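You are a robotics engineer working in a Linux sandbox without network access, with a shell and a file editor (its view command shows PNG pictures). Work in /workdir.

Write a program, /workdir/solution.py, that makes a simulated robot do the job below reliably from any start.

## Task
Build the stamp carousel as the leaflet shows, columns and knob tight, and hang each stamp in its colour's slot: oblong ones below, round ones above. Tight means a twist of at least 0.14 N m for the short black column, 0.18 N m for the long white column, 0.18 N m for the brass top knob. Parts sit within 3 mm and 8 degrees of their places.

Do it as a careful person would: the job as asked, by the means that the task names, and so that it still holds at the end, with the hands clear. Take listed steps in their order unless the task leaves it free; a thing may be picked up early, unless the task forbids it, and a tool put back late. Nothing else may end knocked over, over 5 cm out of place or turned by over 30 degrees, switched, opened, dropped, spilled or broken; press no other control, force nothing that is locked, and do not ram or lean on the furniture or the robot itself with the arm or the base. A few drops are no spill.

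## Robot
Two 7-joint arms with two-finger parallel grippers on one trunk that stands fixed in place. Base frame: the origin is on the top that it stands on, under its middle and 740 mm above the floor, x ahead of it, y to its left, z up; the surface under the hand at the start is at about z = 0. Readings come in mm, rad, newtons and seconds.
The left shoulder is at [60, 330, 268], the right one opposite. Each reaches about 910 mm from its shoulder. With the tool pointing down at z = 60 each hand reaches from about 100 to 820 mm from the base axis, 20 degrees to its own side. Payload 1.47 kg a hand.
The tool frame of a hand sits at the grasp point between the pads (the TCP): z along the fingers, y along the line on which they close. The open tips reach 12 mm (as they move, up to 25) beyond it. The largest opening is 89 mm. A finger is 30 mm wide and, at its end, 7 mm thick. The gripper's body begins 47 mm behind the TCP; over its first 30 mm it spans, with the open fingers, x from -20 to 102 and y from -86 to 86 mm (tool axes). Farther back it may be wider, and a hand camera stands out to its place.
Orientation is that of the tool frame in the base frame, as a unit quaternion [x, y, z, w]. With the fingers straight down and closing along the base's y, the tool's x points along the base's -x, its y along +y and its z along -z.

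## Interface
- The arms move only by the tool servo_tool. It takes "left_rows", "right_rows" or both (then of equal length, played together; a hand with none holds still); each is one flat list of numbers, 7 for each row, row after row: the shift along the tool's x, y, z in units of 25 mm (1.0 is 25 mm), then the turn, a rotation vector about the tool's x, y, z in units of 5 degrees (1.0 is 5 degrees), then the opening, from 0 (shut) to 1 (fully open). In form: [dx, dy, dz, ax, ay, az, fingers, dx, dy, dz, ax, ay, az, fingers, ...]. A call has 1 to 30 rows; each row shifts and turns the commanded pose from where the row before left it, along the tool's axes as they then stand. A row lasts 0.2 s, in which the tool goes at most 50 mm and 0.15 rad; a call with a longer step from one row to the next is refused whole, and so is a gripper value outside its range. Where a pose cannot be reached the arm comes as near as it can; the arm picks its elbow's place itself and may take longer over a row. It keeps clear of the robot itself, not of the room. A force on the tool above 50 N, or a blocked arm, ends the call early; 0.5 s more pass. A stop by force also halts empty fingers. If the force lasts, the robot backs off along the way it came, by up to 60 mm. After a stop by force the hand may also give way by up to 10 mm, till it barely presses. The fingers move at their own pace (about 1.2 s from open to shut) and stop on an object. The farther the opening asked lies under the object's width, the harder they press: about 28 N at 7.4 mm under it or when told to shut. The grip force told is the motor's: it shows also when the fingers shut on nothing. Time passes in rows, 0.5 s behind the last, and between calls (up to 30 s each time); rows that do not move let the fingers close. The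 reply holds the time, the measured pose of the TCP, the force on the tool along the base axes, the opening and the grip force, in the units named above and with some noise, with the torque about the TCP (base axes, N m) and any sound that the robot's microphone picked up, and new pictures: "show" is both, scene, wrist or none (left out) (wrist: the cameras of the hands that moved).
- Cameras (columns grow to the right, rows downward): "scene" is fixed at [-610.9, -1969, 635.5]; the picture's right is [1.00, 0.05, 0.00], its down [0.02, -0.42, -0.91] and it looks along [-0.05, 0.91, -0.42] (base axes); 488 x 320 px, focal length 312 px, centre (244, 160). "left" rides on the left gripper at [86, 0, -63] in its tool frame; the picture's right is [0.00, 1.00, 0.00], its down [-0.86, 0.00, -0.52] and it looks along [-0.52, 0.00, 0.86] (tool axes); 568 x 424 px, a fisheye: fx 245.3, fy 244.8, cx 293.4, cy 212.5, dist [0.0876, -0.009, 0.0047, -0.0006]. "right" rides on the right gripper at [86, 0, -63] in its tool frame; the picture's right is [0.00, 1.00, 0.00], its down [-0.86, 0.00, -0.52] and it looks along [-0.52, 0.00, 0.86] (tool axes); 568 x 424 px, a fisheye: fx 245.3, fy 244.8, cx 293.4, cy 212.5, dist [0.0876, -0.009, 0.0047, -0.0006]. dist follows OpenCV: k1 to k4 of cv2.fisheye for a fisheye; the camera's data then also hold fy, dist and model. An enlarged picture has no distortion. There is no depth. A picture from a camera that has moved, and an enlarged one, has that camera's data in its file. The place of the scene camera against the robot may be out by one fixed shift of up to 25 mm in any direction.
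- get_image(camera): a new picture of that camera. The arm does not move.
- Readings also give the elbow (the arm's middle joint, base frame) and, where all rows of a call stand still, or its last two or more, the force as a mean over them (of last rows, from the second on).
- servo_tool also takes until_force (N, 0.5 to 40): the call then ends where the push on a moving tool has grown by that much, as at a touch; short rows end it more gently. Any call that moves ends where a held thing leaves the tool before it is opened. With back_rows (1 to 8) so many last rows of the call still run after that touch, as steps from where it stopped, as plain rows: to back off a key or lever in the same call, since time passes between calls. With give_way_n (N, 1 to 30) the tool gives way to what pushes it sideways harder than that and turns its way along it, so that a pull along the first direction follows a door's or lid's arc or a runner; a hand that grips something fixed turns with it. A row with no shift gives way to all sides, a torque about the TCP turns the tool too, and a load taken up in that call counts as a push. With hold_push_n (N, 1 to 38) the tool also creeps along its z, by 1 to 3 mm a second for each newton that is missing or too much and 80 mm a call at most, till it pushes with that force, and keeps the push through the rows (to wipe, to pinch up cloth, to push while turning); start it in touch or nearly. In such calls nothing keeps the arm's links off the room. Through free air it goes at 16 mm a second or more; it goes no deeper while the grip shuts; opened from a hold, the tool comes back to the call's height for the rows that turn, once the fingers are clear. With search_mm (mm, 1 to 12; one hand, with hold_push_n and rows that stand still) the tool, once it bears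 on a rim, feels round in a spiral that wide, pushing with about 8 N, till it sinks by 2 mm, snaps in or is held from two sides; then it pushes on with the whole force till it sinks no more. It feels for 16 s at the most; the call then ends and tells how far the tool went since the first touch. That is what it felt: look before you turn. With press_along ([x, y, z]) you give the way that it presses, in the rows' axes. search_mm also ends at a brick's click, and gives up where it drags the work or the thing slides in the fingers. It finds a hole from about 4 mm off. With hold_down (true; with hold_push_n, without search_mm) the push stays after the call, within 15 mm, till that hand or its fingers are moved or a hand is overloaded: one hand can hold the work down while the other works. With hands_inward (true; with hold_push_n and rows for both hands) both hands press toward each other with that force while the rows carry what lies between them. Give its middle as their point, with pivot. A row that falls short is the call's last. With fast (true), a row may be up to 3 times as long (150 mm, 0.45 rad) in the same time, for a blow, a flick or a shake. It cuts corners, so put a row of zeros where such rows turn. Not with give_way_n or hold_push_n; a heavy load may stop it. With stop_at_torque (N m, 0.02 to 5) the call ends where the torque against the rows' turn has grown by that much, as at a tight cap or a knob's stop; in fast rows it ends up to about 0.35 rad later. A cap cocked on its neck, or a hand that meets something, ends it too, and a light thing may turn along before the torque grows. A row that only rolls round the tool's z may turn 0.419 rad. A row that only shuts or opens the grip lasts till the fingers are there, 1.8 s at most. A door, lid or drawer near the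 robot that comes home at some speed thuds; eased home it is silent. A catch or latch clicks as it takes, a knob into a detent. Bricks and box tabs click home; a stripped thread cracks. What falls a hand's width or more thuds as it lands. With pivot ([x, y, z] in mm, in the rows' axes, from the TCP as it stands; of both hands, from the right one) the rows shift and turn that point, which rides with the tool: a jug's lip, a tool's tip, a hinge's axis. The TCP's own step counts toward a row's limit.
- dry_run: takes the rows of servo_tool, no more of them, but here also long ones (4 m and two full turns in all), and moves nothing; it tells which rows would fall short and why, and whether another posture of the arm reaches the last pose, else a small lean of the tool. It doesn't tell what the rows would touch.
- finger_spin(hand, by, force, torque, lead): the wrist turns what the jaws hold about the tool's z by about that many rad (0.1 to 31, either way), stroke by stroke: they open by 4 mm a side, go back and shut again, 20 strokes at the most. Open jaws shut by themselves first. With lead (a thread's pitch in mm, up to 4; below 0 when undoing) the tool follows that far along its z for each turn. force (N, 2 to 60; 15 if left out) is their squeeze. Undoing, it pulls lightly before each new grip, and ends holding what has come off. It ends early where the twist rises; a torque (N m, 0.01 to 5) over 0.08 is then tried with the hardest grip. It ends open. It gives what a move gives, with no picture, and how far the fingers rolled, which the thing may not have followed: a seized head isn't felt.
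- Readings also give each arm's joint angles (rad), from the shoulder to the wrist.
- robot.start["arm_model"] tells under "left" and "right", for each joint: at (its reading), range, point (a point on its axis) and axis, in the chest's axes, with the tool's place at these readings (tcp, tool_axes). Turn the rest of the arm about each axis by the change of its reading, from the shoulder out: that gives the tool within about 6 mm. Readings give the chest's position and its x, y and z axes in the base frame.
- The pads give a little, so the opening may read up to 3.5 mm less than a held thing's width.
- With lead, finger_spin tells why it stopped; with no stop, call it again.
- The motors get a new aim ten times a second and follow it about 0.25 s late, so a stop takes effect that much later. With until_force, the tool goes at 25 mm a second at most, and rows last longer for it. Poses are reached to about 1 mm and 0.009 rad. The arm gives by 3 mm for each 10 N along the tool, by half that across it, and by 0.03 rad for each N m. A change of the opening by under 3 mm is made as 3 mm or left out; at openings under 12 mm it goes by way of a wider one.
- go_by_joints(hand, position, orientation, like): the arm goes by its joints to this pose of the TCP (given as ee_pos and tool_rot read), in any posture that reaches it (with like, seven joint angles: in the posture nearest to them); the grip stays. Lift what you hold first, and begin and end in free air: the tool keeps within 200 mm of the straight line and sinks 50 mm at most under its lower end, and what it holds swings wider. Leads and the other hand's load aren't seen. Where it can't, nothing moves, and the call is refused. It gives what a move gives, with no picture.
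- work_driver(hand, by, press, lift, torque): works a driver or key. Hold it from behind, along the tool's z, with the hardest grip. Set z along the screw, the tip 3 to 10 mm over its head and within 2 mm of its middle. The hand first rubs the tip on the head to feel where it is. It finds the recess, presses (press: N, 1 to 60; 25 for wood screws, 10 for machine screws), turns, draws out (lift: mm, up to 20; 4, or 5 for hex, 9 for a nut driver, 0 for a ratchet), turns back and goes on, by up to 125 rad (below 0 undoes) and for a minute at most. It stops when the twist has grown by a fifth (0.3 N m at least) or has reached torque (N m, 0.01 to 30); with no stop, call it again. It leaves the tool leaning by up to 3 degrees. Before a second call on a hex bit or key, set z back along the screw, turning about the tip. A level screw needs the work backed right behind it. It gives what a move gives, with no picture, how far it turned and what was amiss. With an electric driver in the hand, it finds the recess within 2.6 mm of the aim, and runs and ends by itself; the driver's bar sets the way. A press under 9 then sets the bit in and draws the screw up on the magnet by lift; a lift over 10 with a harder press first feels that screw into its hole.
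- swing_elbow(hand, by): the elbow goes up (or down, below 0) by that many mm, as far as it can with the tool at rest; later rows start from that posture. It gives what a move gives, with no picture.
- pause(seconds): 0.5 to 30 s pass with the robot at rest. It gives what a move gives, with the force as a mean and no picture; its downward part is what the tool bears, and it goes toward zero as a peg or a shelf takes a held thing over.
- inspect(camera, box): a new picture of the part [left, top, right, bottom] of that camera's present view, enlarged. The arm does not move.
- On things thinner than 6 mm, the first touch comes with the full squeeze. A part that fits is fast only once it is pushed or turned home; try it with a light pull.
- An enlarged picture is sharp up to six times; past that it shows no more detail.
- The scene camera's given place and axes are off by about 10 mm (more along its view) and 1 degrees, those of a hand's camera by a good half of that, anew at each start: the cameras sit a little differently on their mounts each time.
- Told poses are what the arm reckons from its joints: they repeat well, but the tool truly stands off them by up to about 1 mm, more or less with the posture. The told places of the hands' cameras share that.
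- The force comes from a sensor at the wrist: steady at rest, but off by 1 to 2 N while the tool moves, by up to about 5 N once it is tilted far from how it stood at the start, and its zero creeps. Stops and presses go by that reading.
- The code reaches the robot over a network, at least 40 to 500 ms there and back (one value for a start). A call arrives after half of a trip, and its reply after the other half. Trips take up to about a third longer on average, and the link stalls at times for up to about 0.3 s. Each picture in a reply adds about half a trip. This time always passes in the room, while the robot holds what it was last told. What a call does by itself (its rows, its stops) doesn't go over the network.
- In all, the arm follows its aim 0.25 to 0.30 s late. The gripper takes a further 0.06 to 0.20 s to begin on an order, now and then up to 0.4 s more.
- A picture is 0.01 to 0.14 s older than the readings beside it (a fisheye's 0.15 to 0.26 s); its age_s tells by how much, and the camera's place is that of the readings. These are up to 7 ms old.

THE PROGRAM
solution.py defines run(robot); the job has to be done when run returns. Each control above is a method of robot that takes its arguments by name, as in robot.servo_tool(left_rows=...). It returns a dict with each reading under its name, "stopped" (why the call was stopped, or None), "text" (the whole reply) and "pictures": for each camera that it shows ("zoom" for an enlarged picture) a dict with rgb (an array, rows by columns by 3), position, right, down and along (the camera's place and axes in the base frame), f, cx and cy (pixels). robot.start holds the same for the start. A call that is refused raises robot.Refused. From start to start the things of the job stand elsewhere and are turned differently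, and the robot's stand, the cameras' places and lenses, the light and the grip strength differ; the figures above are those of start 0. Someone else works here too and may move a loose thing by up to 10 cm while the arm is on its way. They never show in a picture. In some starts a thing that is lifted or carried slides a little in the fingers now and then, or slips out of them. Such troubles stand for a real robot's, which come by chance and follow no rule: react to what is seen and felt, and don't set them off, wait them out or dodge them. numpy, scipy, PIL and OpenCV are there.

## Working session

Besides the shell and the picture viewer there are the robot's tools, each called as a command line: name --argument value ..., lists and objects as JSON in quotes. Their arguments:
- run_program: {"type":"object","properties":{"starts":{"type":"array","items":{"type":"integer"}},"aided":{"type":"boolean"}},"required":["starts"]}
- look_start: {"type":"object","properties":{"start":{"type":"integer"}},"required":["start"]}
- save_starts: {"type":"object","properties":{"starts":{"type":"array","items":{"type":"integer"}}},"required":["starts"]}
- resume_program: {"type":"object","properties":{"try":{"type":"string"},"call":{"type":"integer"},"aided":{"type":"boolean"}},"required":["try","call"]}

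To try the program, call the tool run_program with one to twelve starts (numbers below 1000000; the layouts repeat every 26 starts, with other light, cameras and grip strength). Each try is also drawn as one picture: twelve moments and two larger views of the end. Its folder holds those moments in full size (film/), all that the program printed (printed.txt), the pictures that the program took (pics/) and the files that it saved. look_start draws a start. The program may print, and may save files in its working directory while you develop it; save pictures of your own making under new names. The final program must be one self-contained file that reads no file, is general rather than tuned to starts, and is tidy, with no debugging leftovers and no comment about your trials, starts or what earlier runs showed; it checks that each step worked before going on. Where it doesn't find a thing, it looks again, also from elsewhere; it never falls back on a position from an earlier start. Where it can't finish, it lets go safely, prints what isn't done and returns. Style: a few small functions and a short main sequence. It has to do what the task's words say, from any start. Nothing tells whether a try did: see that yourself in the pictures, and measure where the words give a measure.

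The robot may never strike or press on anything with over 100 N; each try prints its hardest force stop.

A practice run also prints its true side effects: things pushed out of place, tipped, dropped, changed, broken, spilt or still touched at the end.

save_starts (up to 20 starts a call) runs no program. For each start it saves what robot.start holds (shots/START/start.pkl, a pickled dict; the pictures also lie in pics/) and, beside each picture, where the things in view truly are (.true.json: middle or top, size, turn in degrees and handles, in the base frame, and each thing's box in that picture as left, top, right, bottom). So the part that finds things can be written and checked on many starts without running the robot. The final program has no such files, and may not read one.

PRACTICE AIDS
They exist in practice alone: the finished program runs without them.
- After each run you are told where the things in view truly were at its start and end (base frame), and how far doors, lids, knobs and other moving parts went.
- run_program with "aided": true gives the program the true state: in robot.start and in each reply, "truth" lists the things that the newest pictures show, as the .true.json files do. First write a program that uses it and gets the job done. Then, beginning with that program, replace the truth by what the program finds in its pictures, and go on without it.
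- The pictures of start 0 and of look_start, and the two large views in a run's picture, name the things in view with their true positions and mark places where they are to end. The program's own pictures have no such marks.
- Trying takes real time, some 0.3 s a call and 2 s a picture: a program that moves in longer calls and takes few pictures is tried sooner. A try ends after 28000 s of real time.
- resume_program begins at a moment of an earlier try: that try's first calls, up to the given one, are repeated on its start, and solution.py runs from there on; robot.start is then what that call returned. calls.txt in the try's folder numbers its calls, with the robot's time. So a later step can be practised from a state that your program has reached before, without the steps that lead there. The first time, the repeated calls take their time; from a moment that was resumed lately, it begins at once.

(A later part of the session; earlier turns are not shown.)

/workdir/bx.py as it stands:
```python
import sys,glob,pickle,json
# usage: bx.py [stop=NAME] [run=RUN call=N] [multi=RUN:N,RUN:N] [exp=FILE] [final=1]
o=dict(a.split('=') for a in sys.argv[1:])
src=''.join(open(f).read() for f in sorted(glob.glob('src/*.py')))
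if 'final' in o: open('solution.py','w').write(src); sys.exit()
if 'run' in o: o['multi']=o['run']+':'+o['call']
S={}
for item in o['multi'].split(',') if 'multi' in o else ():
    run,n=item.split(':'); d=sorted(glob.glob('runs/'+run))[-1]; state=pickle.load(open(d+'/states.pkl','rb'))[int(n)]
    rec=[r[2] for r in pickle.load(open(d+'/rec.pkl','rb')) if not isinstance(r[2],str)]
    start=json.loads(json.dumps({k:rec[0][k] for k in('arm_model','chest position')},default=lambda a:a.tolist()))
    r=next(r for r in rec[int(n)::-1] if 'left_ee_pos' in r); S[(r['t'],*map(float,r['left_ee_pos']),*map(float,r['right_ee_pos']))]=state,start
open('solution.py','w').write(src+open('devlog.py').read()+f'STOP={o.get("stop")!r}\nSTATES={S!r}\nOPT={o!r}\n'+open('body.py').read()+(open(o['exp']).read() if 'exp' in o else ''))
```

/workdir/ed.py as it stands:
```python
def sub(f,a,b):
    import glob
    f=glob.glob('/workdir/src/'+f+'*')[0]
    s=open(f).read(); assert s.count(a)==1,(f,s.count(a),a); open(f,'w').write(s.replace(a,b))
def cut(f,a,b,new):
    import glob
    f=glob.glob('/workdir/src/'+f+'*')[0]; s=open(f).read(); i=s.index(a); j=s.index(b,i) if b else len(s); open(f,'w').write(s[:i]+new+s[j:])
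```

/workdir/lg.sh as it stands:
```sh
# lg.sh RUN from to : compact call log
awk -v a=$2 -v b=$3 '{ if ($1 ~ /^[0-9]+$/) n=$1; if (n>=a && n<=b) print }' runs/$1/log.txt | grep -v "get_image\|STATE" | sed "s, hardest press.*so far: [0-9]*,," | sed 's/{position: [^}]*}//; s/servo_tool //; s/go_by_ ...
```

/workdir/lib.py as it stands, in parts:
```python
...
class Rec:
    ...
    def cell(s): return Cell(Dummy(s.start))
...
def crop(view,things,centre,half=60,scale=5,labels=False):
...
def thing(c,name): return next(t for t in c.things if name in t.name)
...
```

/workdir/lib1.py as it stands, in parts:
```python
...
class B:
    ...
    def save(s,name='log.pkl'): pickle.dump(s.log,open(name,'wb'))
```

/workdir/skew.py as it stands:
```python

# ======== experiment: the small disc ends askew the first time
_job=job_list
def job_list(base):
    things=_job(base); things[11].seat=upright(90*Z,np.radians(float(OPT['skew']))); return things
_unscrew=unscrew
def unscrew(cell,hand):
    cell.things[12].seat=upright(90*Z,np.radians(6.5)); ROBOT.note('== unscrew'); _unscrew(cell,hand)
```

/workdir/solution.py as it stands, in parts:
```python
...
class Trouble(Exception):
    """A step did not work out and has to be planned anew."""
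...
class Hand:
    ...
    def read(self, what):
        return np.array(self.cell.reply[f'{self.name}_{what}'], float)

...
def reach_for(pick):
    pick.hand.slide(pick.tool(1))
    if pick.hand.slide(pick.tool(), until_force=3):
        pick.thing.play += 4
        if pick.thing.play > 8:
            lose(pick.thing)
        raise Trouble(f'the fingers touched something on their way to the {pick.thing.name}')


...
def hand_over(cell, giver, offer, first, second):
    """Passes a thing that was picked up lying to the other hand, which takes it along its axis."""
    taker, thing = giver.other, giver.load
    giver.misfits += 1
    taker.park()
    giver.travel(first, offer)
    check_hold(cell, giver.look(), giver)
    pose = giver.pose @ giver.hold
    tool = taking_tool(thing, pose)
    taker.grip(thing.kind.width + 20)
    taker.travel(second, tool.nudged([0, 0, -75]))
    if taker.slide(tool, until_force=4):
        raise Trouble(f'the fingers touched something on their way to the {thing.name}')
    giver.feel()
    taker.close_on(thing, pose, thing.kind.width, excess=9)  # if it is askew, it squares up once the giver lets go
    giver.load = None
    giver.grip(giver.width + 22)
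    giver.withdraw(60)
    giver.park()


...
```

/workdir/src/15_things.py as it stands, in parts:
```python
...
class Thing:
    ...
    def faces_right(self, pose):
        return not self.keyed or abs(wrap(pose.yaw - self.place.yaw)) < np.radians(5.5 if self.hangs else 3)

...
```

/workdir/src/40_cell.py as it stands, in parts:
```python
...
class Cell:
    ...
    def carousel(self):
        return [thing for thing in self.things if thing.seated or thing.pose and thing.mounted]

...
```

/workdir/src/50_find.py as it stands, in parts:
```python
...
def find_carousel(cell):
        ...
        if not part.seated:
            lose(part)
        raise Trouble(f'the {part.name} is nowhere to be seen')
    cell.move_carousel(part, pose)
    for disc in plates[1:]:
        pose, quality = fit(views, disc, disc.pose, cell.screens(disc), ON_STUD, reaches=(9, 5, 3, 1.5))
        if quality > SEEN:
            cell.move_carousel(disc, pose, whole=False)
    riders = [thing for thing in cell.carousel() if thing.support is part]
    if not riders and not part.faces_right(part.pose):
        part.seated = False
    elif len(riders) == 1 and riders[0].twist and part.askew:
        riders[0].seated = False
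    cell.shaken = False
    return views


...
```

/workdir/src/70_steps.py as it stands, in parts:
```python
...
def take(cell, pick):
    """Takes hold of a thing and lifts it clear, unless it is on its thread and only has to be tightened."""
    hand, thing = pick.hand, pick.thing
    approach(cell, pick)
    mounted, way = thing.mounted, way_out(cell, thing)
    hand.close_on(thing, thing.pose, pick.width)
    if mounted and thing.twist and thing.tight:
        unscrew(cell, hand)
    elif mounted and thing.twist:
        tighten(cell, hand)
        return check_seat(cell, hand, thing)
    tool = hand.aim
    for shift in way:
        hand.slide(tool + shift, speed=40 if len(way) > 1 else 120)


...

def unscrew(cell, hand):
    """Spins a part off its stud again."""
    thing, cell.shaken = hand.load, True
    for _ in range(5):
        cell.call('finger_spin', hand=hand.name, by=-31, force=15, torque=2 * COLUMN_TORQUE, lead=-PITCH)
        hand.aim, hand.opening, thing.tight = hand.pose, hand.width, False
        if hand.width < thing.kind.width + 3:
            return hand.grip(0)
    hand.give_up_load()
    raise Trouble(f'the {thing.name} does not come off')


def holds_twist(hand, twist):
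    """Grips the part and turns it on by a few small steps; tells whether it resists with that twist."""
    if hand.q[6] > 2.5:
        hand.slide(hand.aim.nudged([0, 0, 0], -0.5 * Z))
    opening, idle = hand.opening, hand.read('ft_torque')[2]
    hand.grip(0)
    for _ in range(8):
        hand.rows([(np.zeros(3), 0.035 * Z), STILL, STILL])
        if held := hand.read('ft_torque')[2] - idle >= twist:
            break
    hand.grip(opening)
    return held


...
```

View /workdir/runs/074_start312/film.png

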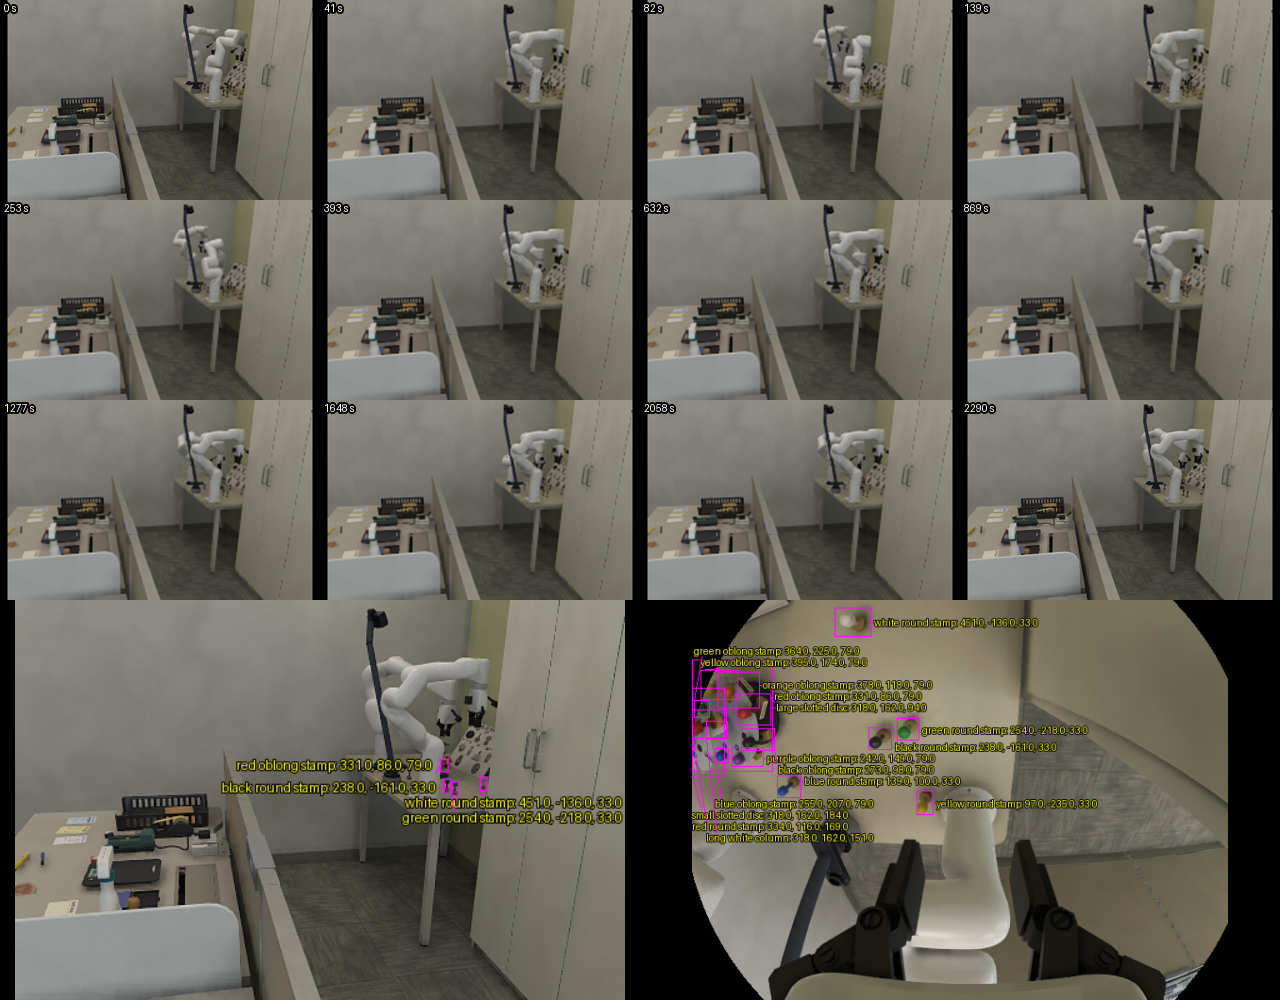

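```bash
cd /workdir && W=200 sh lg.sh 074_start312 160 245 | cut -c1-200 | grep -v ' go ' | head -70; ls runs/074_start312/pics | tr '\n' ' '
```

```text
160 2059.0 L {n:2,d:[0.0,-0.0,-40.0],o:48} p[316.8,161.6,276.1] F[-1.0,-0.5,0.5] w47.9
# == find_carousel 
161 2060.4 L {n:3,d:[-0.0,1.1,-74.4],o:48} p[316.1,161.3,350.5] F[-0.8,-0.5,0.3] w47.9
162 2061.3 R {n:1,o:48} p[262.1,-329.6,379.5] F[-0.3,-0.4,0.1] w47.9
# fit settle small disc q0.17 d[0.6 0.2 0. ] w[0.  0.  4.5] at[319.5 161.8 176. ]
# fit find_carousel large disc q0.27 d[ 0.4 -0.3  0. ] w[0.  0.  0.9] at[320.1 161.7  86. ]
# fit find_carousel small disc q0.37 d[0.1 0.  0. ] w[0.  0.  0.1] at[319.9 161.7 176. ]
# == take brass knob left at [322.4 162.2 200.6] open 50 hold axis [-0.01, -0.01, -1.0] d -93
175 2086.9 L {n:1,o:50} p[319.0,162.0,350.8] F[-0.9,-0.6,0.3] w50.7
# fit check_target brass knob q0.65 d[-0.5 -2.6  0. ] w[-0.  0. -0.] at[321.9 159.7 200.6]
179 2092.7 L {n:1,d:[1.0,2.4,0.0],o:50} p[321.8,160.2,275.5] F[-1.1,-0.4,0.7] w50.7
180 2095.0 L {uf:3,n:2,d:[-0.0,0.0,38.9],o:50} p[322.1,160.3,236.7] F[-0.8,-0.5,0.6] w50.7
# fit check_target brass knob q0.50 d[ 0.6 -0.3  0. ] w[-0.  0. -0.] at[322.5 159.4 200.6]
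183 2097.8 L {n:1,o:0} p[322.1,160.3,236.9] F[-1.0,-0.5,0.9] w31.6
184 2166.6 finger_spin L {by:31,force:15,torque:0.25,lead:1.25} p[318.2,160.8,234.5] F[-1.1,-0.6,0.0] w47.9 j[2.1,-1.4,-0.92,2.43,-0.96,1.84,-3.06] fingers rolled:19.722 strokes:7
185 2204.7 finger_spin L {by:31,force:15,torque:0.25,lead:1.25} p[318.1,162.3,233.8] F[-1.0,-0.9,0.4] w47.9 j[1.61,-0.9,-0.8,2.51,-0.61,1.38,-2.03] fingers rolled:5.411 strokes:4 stopped:the twist at 
186 2206.2 L {n:1,o:0} p[318.1,162.3,233.8] F[-1.0,-0.8,0.7] w31.9
187 2207.5 L {n:3,o:0,w:[0.0,0.0,2.0]} p[318.2,162.3,233.8] F[-0.7,-1.0,0.5] w31.9
188 2208.7 L {n:1,o:48} p[318.2,162.3,233.7] F[-1.1,-0.9,0.4] w47.9
# == check_seat brass knob
191 2211.4 L {n:2,d:[-0.0,-0.0,-48.8],o:48} p[317.3,162.8,282.5] F[-1.0,-0.6,0.0] w47.9
# fit find_on_carousel brass knob q0.70 d[-0.3 -0.9 -0.5] w[-0.1  0.1 -0. ] at[318.9 161.5 191.5]
# == find_carousel 
192 2212.6 L {n:2,d:[-0.4,-0.3,-59.2],o:48} p[317.6,162.8,342.2] F[-1.1,-0.5,0.2] w47.9
193 2213.5 R {n:1,o:48} p[262.1,-329.6,379.5] F[-0.4,-0.2,0.2] w47.9
# fit settle small disc q0.27 d[-0.4  0.1  0. ] w[ 0.   0.  -4.3] at[319.5 161.8 176. ]
# !! Trying again:the small disc is nowhere to be seen.
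# == back_off 
# == find_carousel 
206 2232.3 L {n:1,o:48} p[320.1,162.2,342.1] F[-1.0,-0.7,0.2] w47.9
207 2233.2 R {n:1,o:48} p[262.1,-329.6,379.5] F[-0.5,-0.2,0.1] w47.9
# fit settle small disc q0.27 d[-0.4  0.1  0. ] w[ 0.   0.  -3.9] at[319.5 161.8 176. ]
# fit find_carousel large disc q0.43 d[ 0.2 -0.5  0. ] w[0.  0.  2.2] at[319.5 161.5  86. ]
# fit find_carousel small disc q0.64 d[-0.2  0.5  0. ] w[ 0.   0.  -2.2] at[319.4 161.7 176. ]
# == take red round stamp left at [419.5  48.2   0. ] open 40 hold axis [0.0, 0.0, -1.0] d -38
220 2258.5 L {n:1,o:40} p[320.5,161.4,342.1] F[-0.9,-0.5,0.3] w40.0
# fit check_target red round stamp q0.91 d[-0.3 -0.3  0. ] w[0. 0. 0.] at[419.2  47.9   0. ]
224 2264.4 L {n:1,d:[-0.1,0.4,0.0],o:40} p[419.3,48.4,110.2] F[-1.1,-0.5,0.4] w40.0
225 2266.7 L {uf:3,n:2,d:[-0.0,0.0,41.0],o:40} p[419.0,48.5,68.7] F[-1.1,-0.4,0.4] w40.0
# fit check_target red round stamp q0.87 d[-0.4  0.1  0. ] w[0. 0. 0.] at[418.8  48.    0. ]
228 2269.8 L {n:1,o:0} p[419.1,48.4,69.1] F[-1.1,-0.5,0.4] w22.1
229 2272.1 L {n:4,d:[0.0,0.0,-85.0],o:0} p[419.5,47.8,153.3] F[-1.0,-0.7,0.2] w22.1
# == seat red round stamp left
# fit check_hold red round stamp q0.85 d[ 0.  -0.1  0. ] w[ 0.  0. -0.] at[346.8  78.2 180.1]
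# fit check_carousel small disc q0.53 d[-0.1  0.4  0. ] w[ 0.   0.  -0.2] at[319.4 162.1 176. ]
233 2276.1 L {n:1,d:[0.0,0.1,0.0],o:0} p[346.5,78.3,249.2] F[-1.1,-0.5,0.3] w22.1
234 2278.1 L {uf:3,n:2,d:[-0.0,0.0,31.0],o:0} p[346.6,78.3,218.4] F[-1.1,-0.5,0.5] w22.1
235 2281.7 L {uf:4,n:15,d:[-34.5,-0.0,-0.0],o:0} p[336.0,111.0,219.1] F[-1.2,-0.5,0.0] w22.1
236 2283.7 L {uf:2.5,n:8,d:[-9.0,0.0,-0.0],o:0} p[334.6,114.7,218.5] F[-0.6,-1.1,0.2] w22.1 TOUCH7
237 2284.8 L {uf:6,n:1,d:[0.7,0.0,10.0],o:0} p[334.7,114.5,208.6] F[-1.0,-0.8,0.2] w22.1
238 2286.2 L {uf:2.5,n:4,d:[-0.0,0.0,6.0],o:0} p[334.7,114.2,206.2] F[-1.5,-0.3,0.9] w22.1 TOUCH4
239 2287.5 L {n:1,o:31} p[334.7,114.2,206.2] F[-1.2,-0.5,0.6] w30.8
# == check_seat red round stamp
242 2290.0 L {n:2,d:[-0.0,0.0,-51.0],o:31} p[334.8,114.7,257.6] F[-1.0,-0.7,0.4] w30.8
# fit find_on_carousel red round stamp q0.84 d[-0.9  0.1 -0.5] w[ 0.  0. -0.] at[334.9 115.  135.5]
# real time 2462
469_left.json 469_left.png 474_left.json 474_left.png 480_left.json 480_left.png 485_left.json 485_left.png 489_left.json 489_left.png 495_left.json 495_left.png 498_left.json 498_left.png 501_left.json 501_left.png 505_left.json 505_left.png 510_right.json 510_right.png 514_right.json 514_right.png 520_right.json 520_right.png 536_right.json 536_right.png 543_left.json 543_left.png 546_left.json 546_left.png 550_left.json 550_left.png 553_left.json 553_left.png 557_left.json 557_left.png 561_left.json 561_left.png 576_left.json 576_left.png 579_left.json 579_left.png 582_left.json 582_left.png 585_left.json 585_left.png 589_left.json 589_left.png 593_left.json 593_left.png 603_left.json 603_left.png 609_left.json 609_left.png 612_left.json 612_left.png 615_left.json 615_left.png 618_left.json 618_left.png 622_left.json 622_left.png 626_left.json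 626_left.png 641_left.json 641_left.png 644_left.json 644_left.png 647_left.json 647_left.png 650_left.json 650_left.png 654_left.json 654_left.png 658_left.json 658_left.png 667_left.json 667_left.png 673_left.json 673_left.png 676_left.json 676_left.png 679_left.json 679_left.png 682_left.json 682_left.png 687_left.json 687_left.png 690_left.json 690_left.png 693_left.json 693_left.png 696_left.json 696_left.png 700_left.json 700_left.png 704_left.json 704_left.png 709_left.json 709_left.png 719_left.json 719_left.png 
```

```bash
cd /workdir && python3 -c "
from PIL import Image
n=['543','576','609','641','673','687']
ims=[Image.open(f'runs/074_start312/pics/{k}_left.png').crop((150,60,440,350)).resize((435,435)) for k in n]
o=Image.new('RGB',(1305,870))
for k,i in enumerate(ims): o.paste(i,(435*(k%3),435*(k//3)))
o.save('v1.png')"
```

```text
(no output)
```

View /workdir/v1.png

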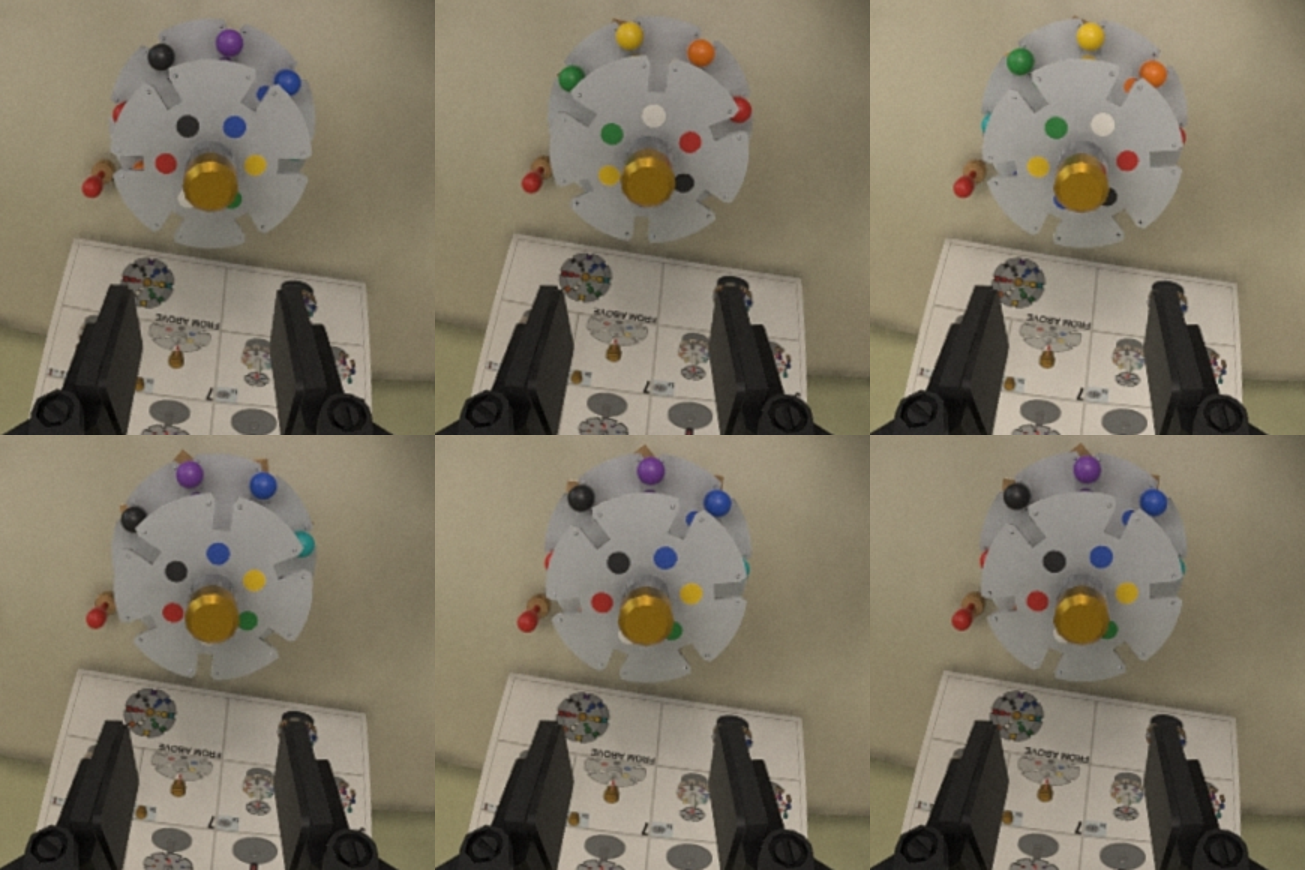

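```bash
cd /workdir && PYTHONPATH=. python3 - <<'E'
from ed import *
cut('70','def unscrew(','def holds_twist','')
sub('70',"""    if mounted and thing.twist and thing.tight:
        unscrew(cell, hand)
    elif mounted and thing.twist:
""","""    if mounted and thing.twist:
""")
sub('50',"""    riders = [thing for thing in cell.carousel() if thing.support is part]
    if not riders and not part.faces_right(part.pose):
        part.seated = False
    elif len(riders) == 1 and riders[0].twist and part.askew:
        riders[0].seated = False
""","""    if not part.faces_right(part.pose) and all(thing.support is not part for thing in cell.carousel()):
        part.seated = False
""")
E
diff <(cat src_070/*.py) <(cat src/*.py) | grep -n "riders\|faces_right" ; ls runs/070_start400; for r in runs/06[015]* runs/05[4-9]*; do [ -f $r/log.txt ] && echo $r $(grep -A40 'check_seat brass knob' $r/log.txt | grep -m3 -E 'fit (settle small|find_carousel)' | sed -E 's/.*w\[ *[-0-9.]+ +[-0-9.]+ +([-0-9.]+) *\].*/\1/' | tr '\n' ' '); done
```

```text
110:<     if all(thing.support is not part for thing in cell.carousel()) and not part.faces_right(part.pose):
112:>     if not part.faces_right(part.pose) and all(thing.support is not part for thing in cell.carousel()):
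calls.txt
film
film.png
pics
printed.txt
solution.py
runs/060_start279
runs/061_start279
runs/065_start312 -8.2 -0. 0.
runs/065_start313 -10.2 0. -0.
runs/065_start314 -8.8 -0.7 0.7
runs/065_start316 -4.3 -0.4 0.4
runs/065_start317 -7.2 -0.1 0.1
runs/065_start320 -8.5 -0.7 0.7
runs/065_start322 -8.7 -0.3 0.3
runs/065_start323 -4.6 0.1 -0.1
runs/065_start325 -7.6 -0.1 0.
runs/065_start330 -6.2 0.2 -0.2
runs/065_start333 -7.4 -0.1 0.2
runs/065_start336 -8.4 -0.7 0.7
runs/054_start262 -8.6 -1. 0.9
runs/054_start263 -9.1 -0.3 0.3
runs/054_start265
runs/054_start266 -8.6 -0.4 0.4
runs/054_start271 -6.2 -0.1 0.1
runs/054_start273
runs/054_start278 -2.6 -0.5 0.5
runs/054_start279 -9.6 -0.6 0.6
runs/054_start280 -9.5 -0.1 0.1
runs/054_start281 -5.9 0.6 -0.6
runs/054_start283 -7.8 -1.8 1.8
runs/054_start284 -7.9 -0.3 0.3
runs/055_start263
runs/056_start263
runs/057_start279 -10.7 -1.3 1.3
runs/058_start279
runs/059_start279
```

```bash
cd /workdir && PYTHONPATH=. python3 - <<'E'
from ed import *
sub('70',"""raise Trouble(f'the fingers touched something on their way to the {pick.thing.name}')""","""raise Trouble(f'the fingers were stopped on their way to the {pick.thing.name}')""")
sub('70',"""raise Trouble(f'the fingers touched something on their way to the {thing.name}')""","""raise Trouble(f'the fingers were stopped on their way to the {thing.name}')""")
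E
python3 bx.py final=1; awk 'length>120' src/*.py; python3 - <<'E'
import ast,re,collections
s=open('/workdir/solution.py').read(); t=ast.parse(s)
names=collections.Counter(re.findall(r'[A-Za-z_]\w*',s))
defs=[n.name for n in ast.walk(t) if isinstance(n,(ast.FunctionDef,ast.ClassDef))]+[n.id for n in ast.walk(t) if isinstance(n,ast.Name) and isinstance(n.ctx,ast.Store)]+[a.name for n in ast.walk(t) if isinstance(n,(ast.Import,ast.ImportFrom)) for a in n.names]
print([d for d in set(defs) if names[d]<2])
exec(compile(s,'s','exec'),{})
E
diff <(cat src_070/*.py) solution.py | grep -c '^[<>]'; rm -rf src_075; cp -r src src_075
```

```text
['__add__', 'numpy', '__matmul__', '__sub__']
138
```

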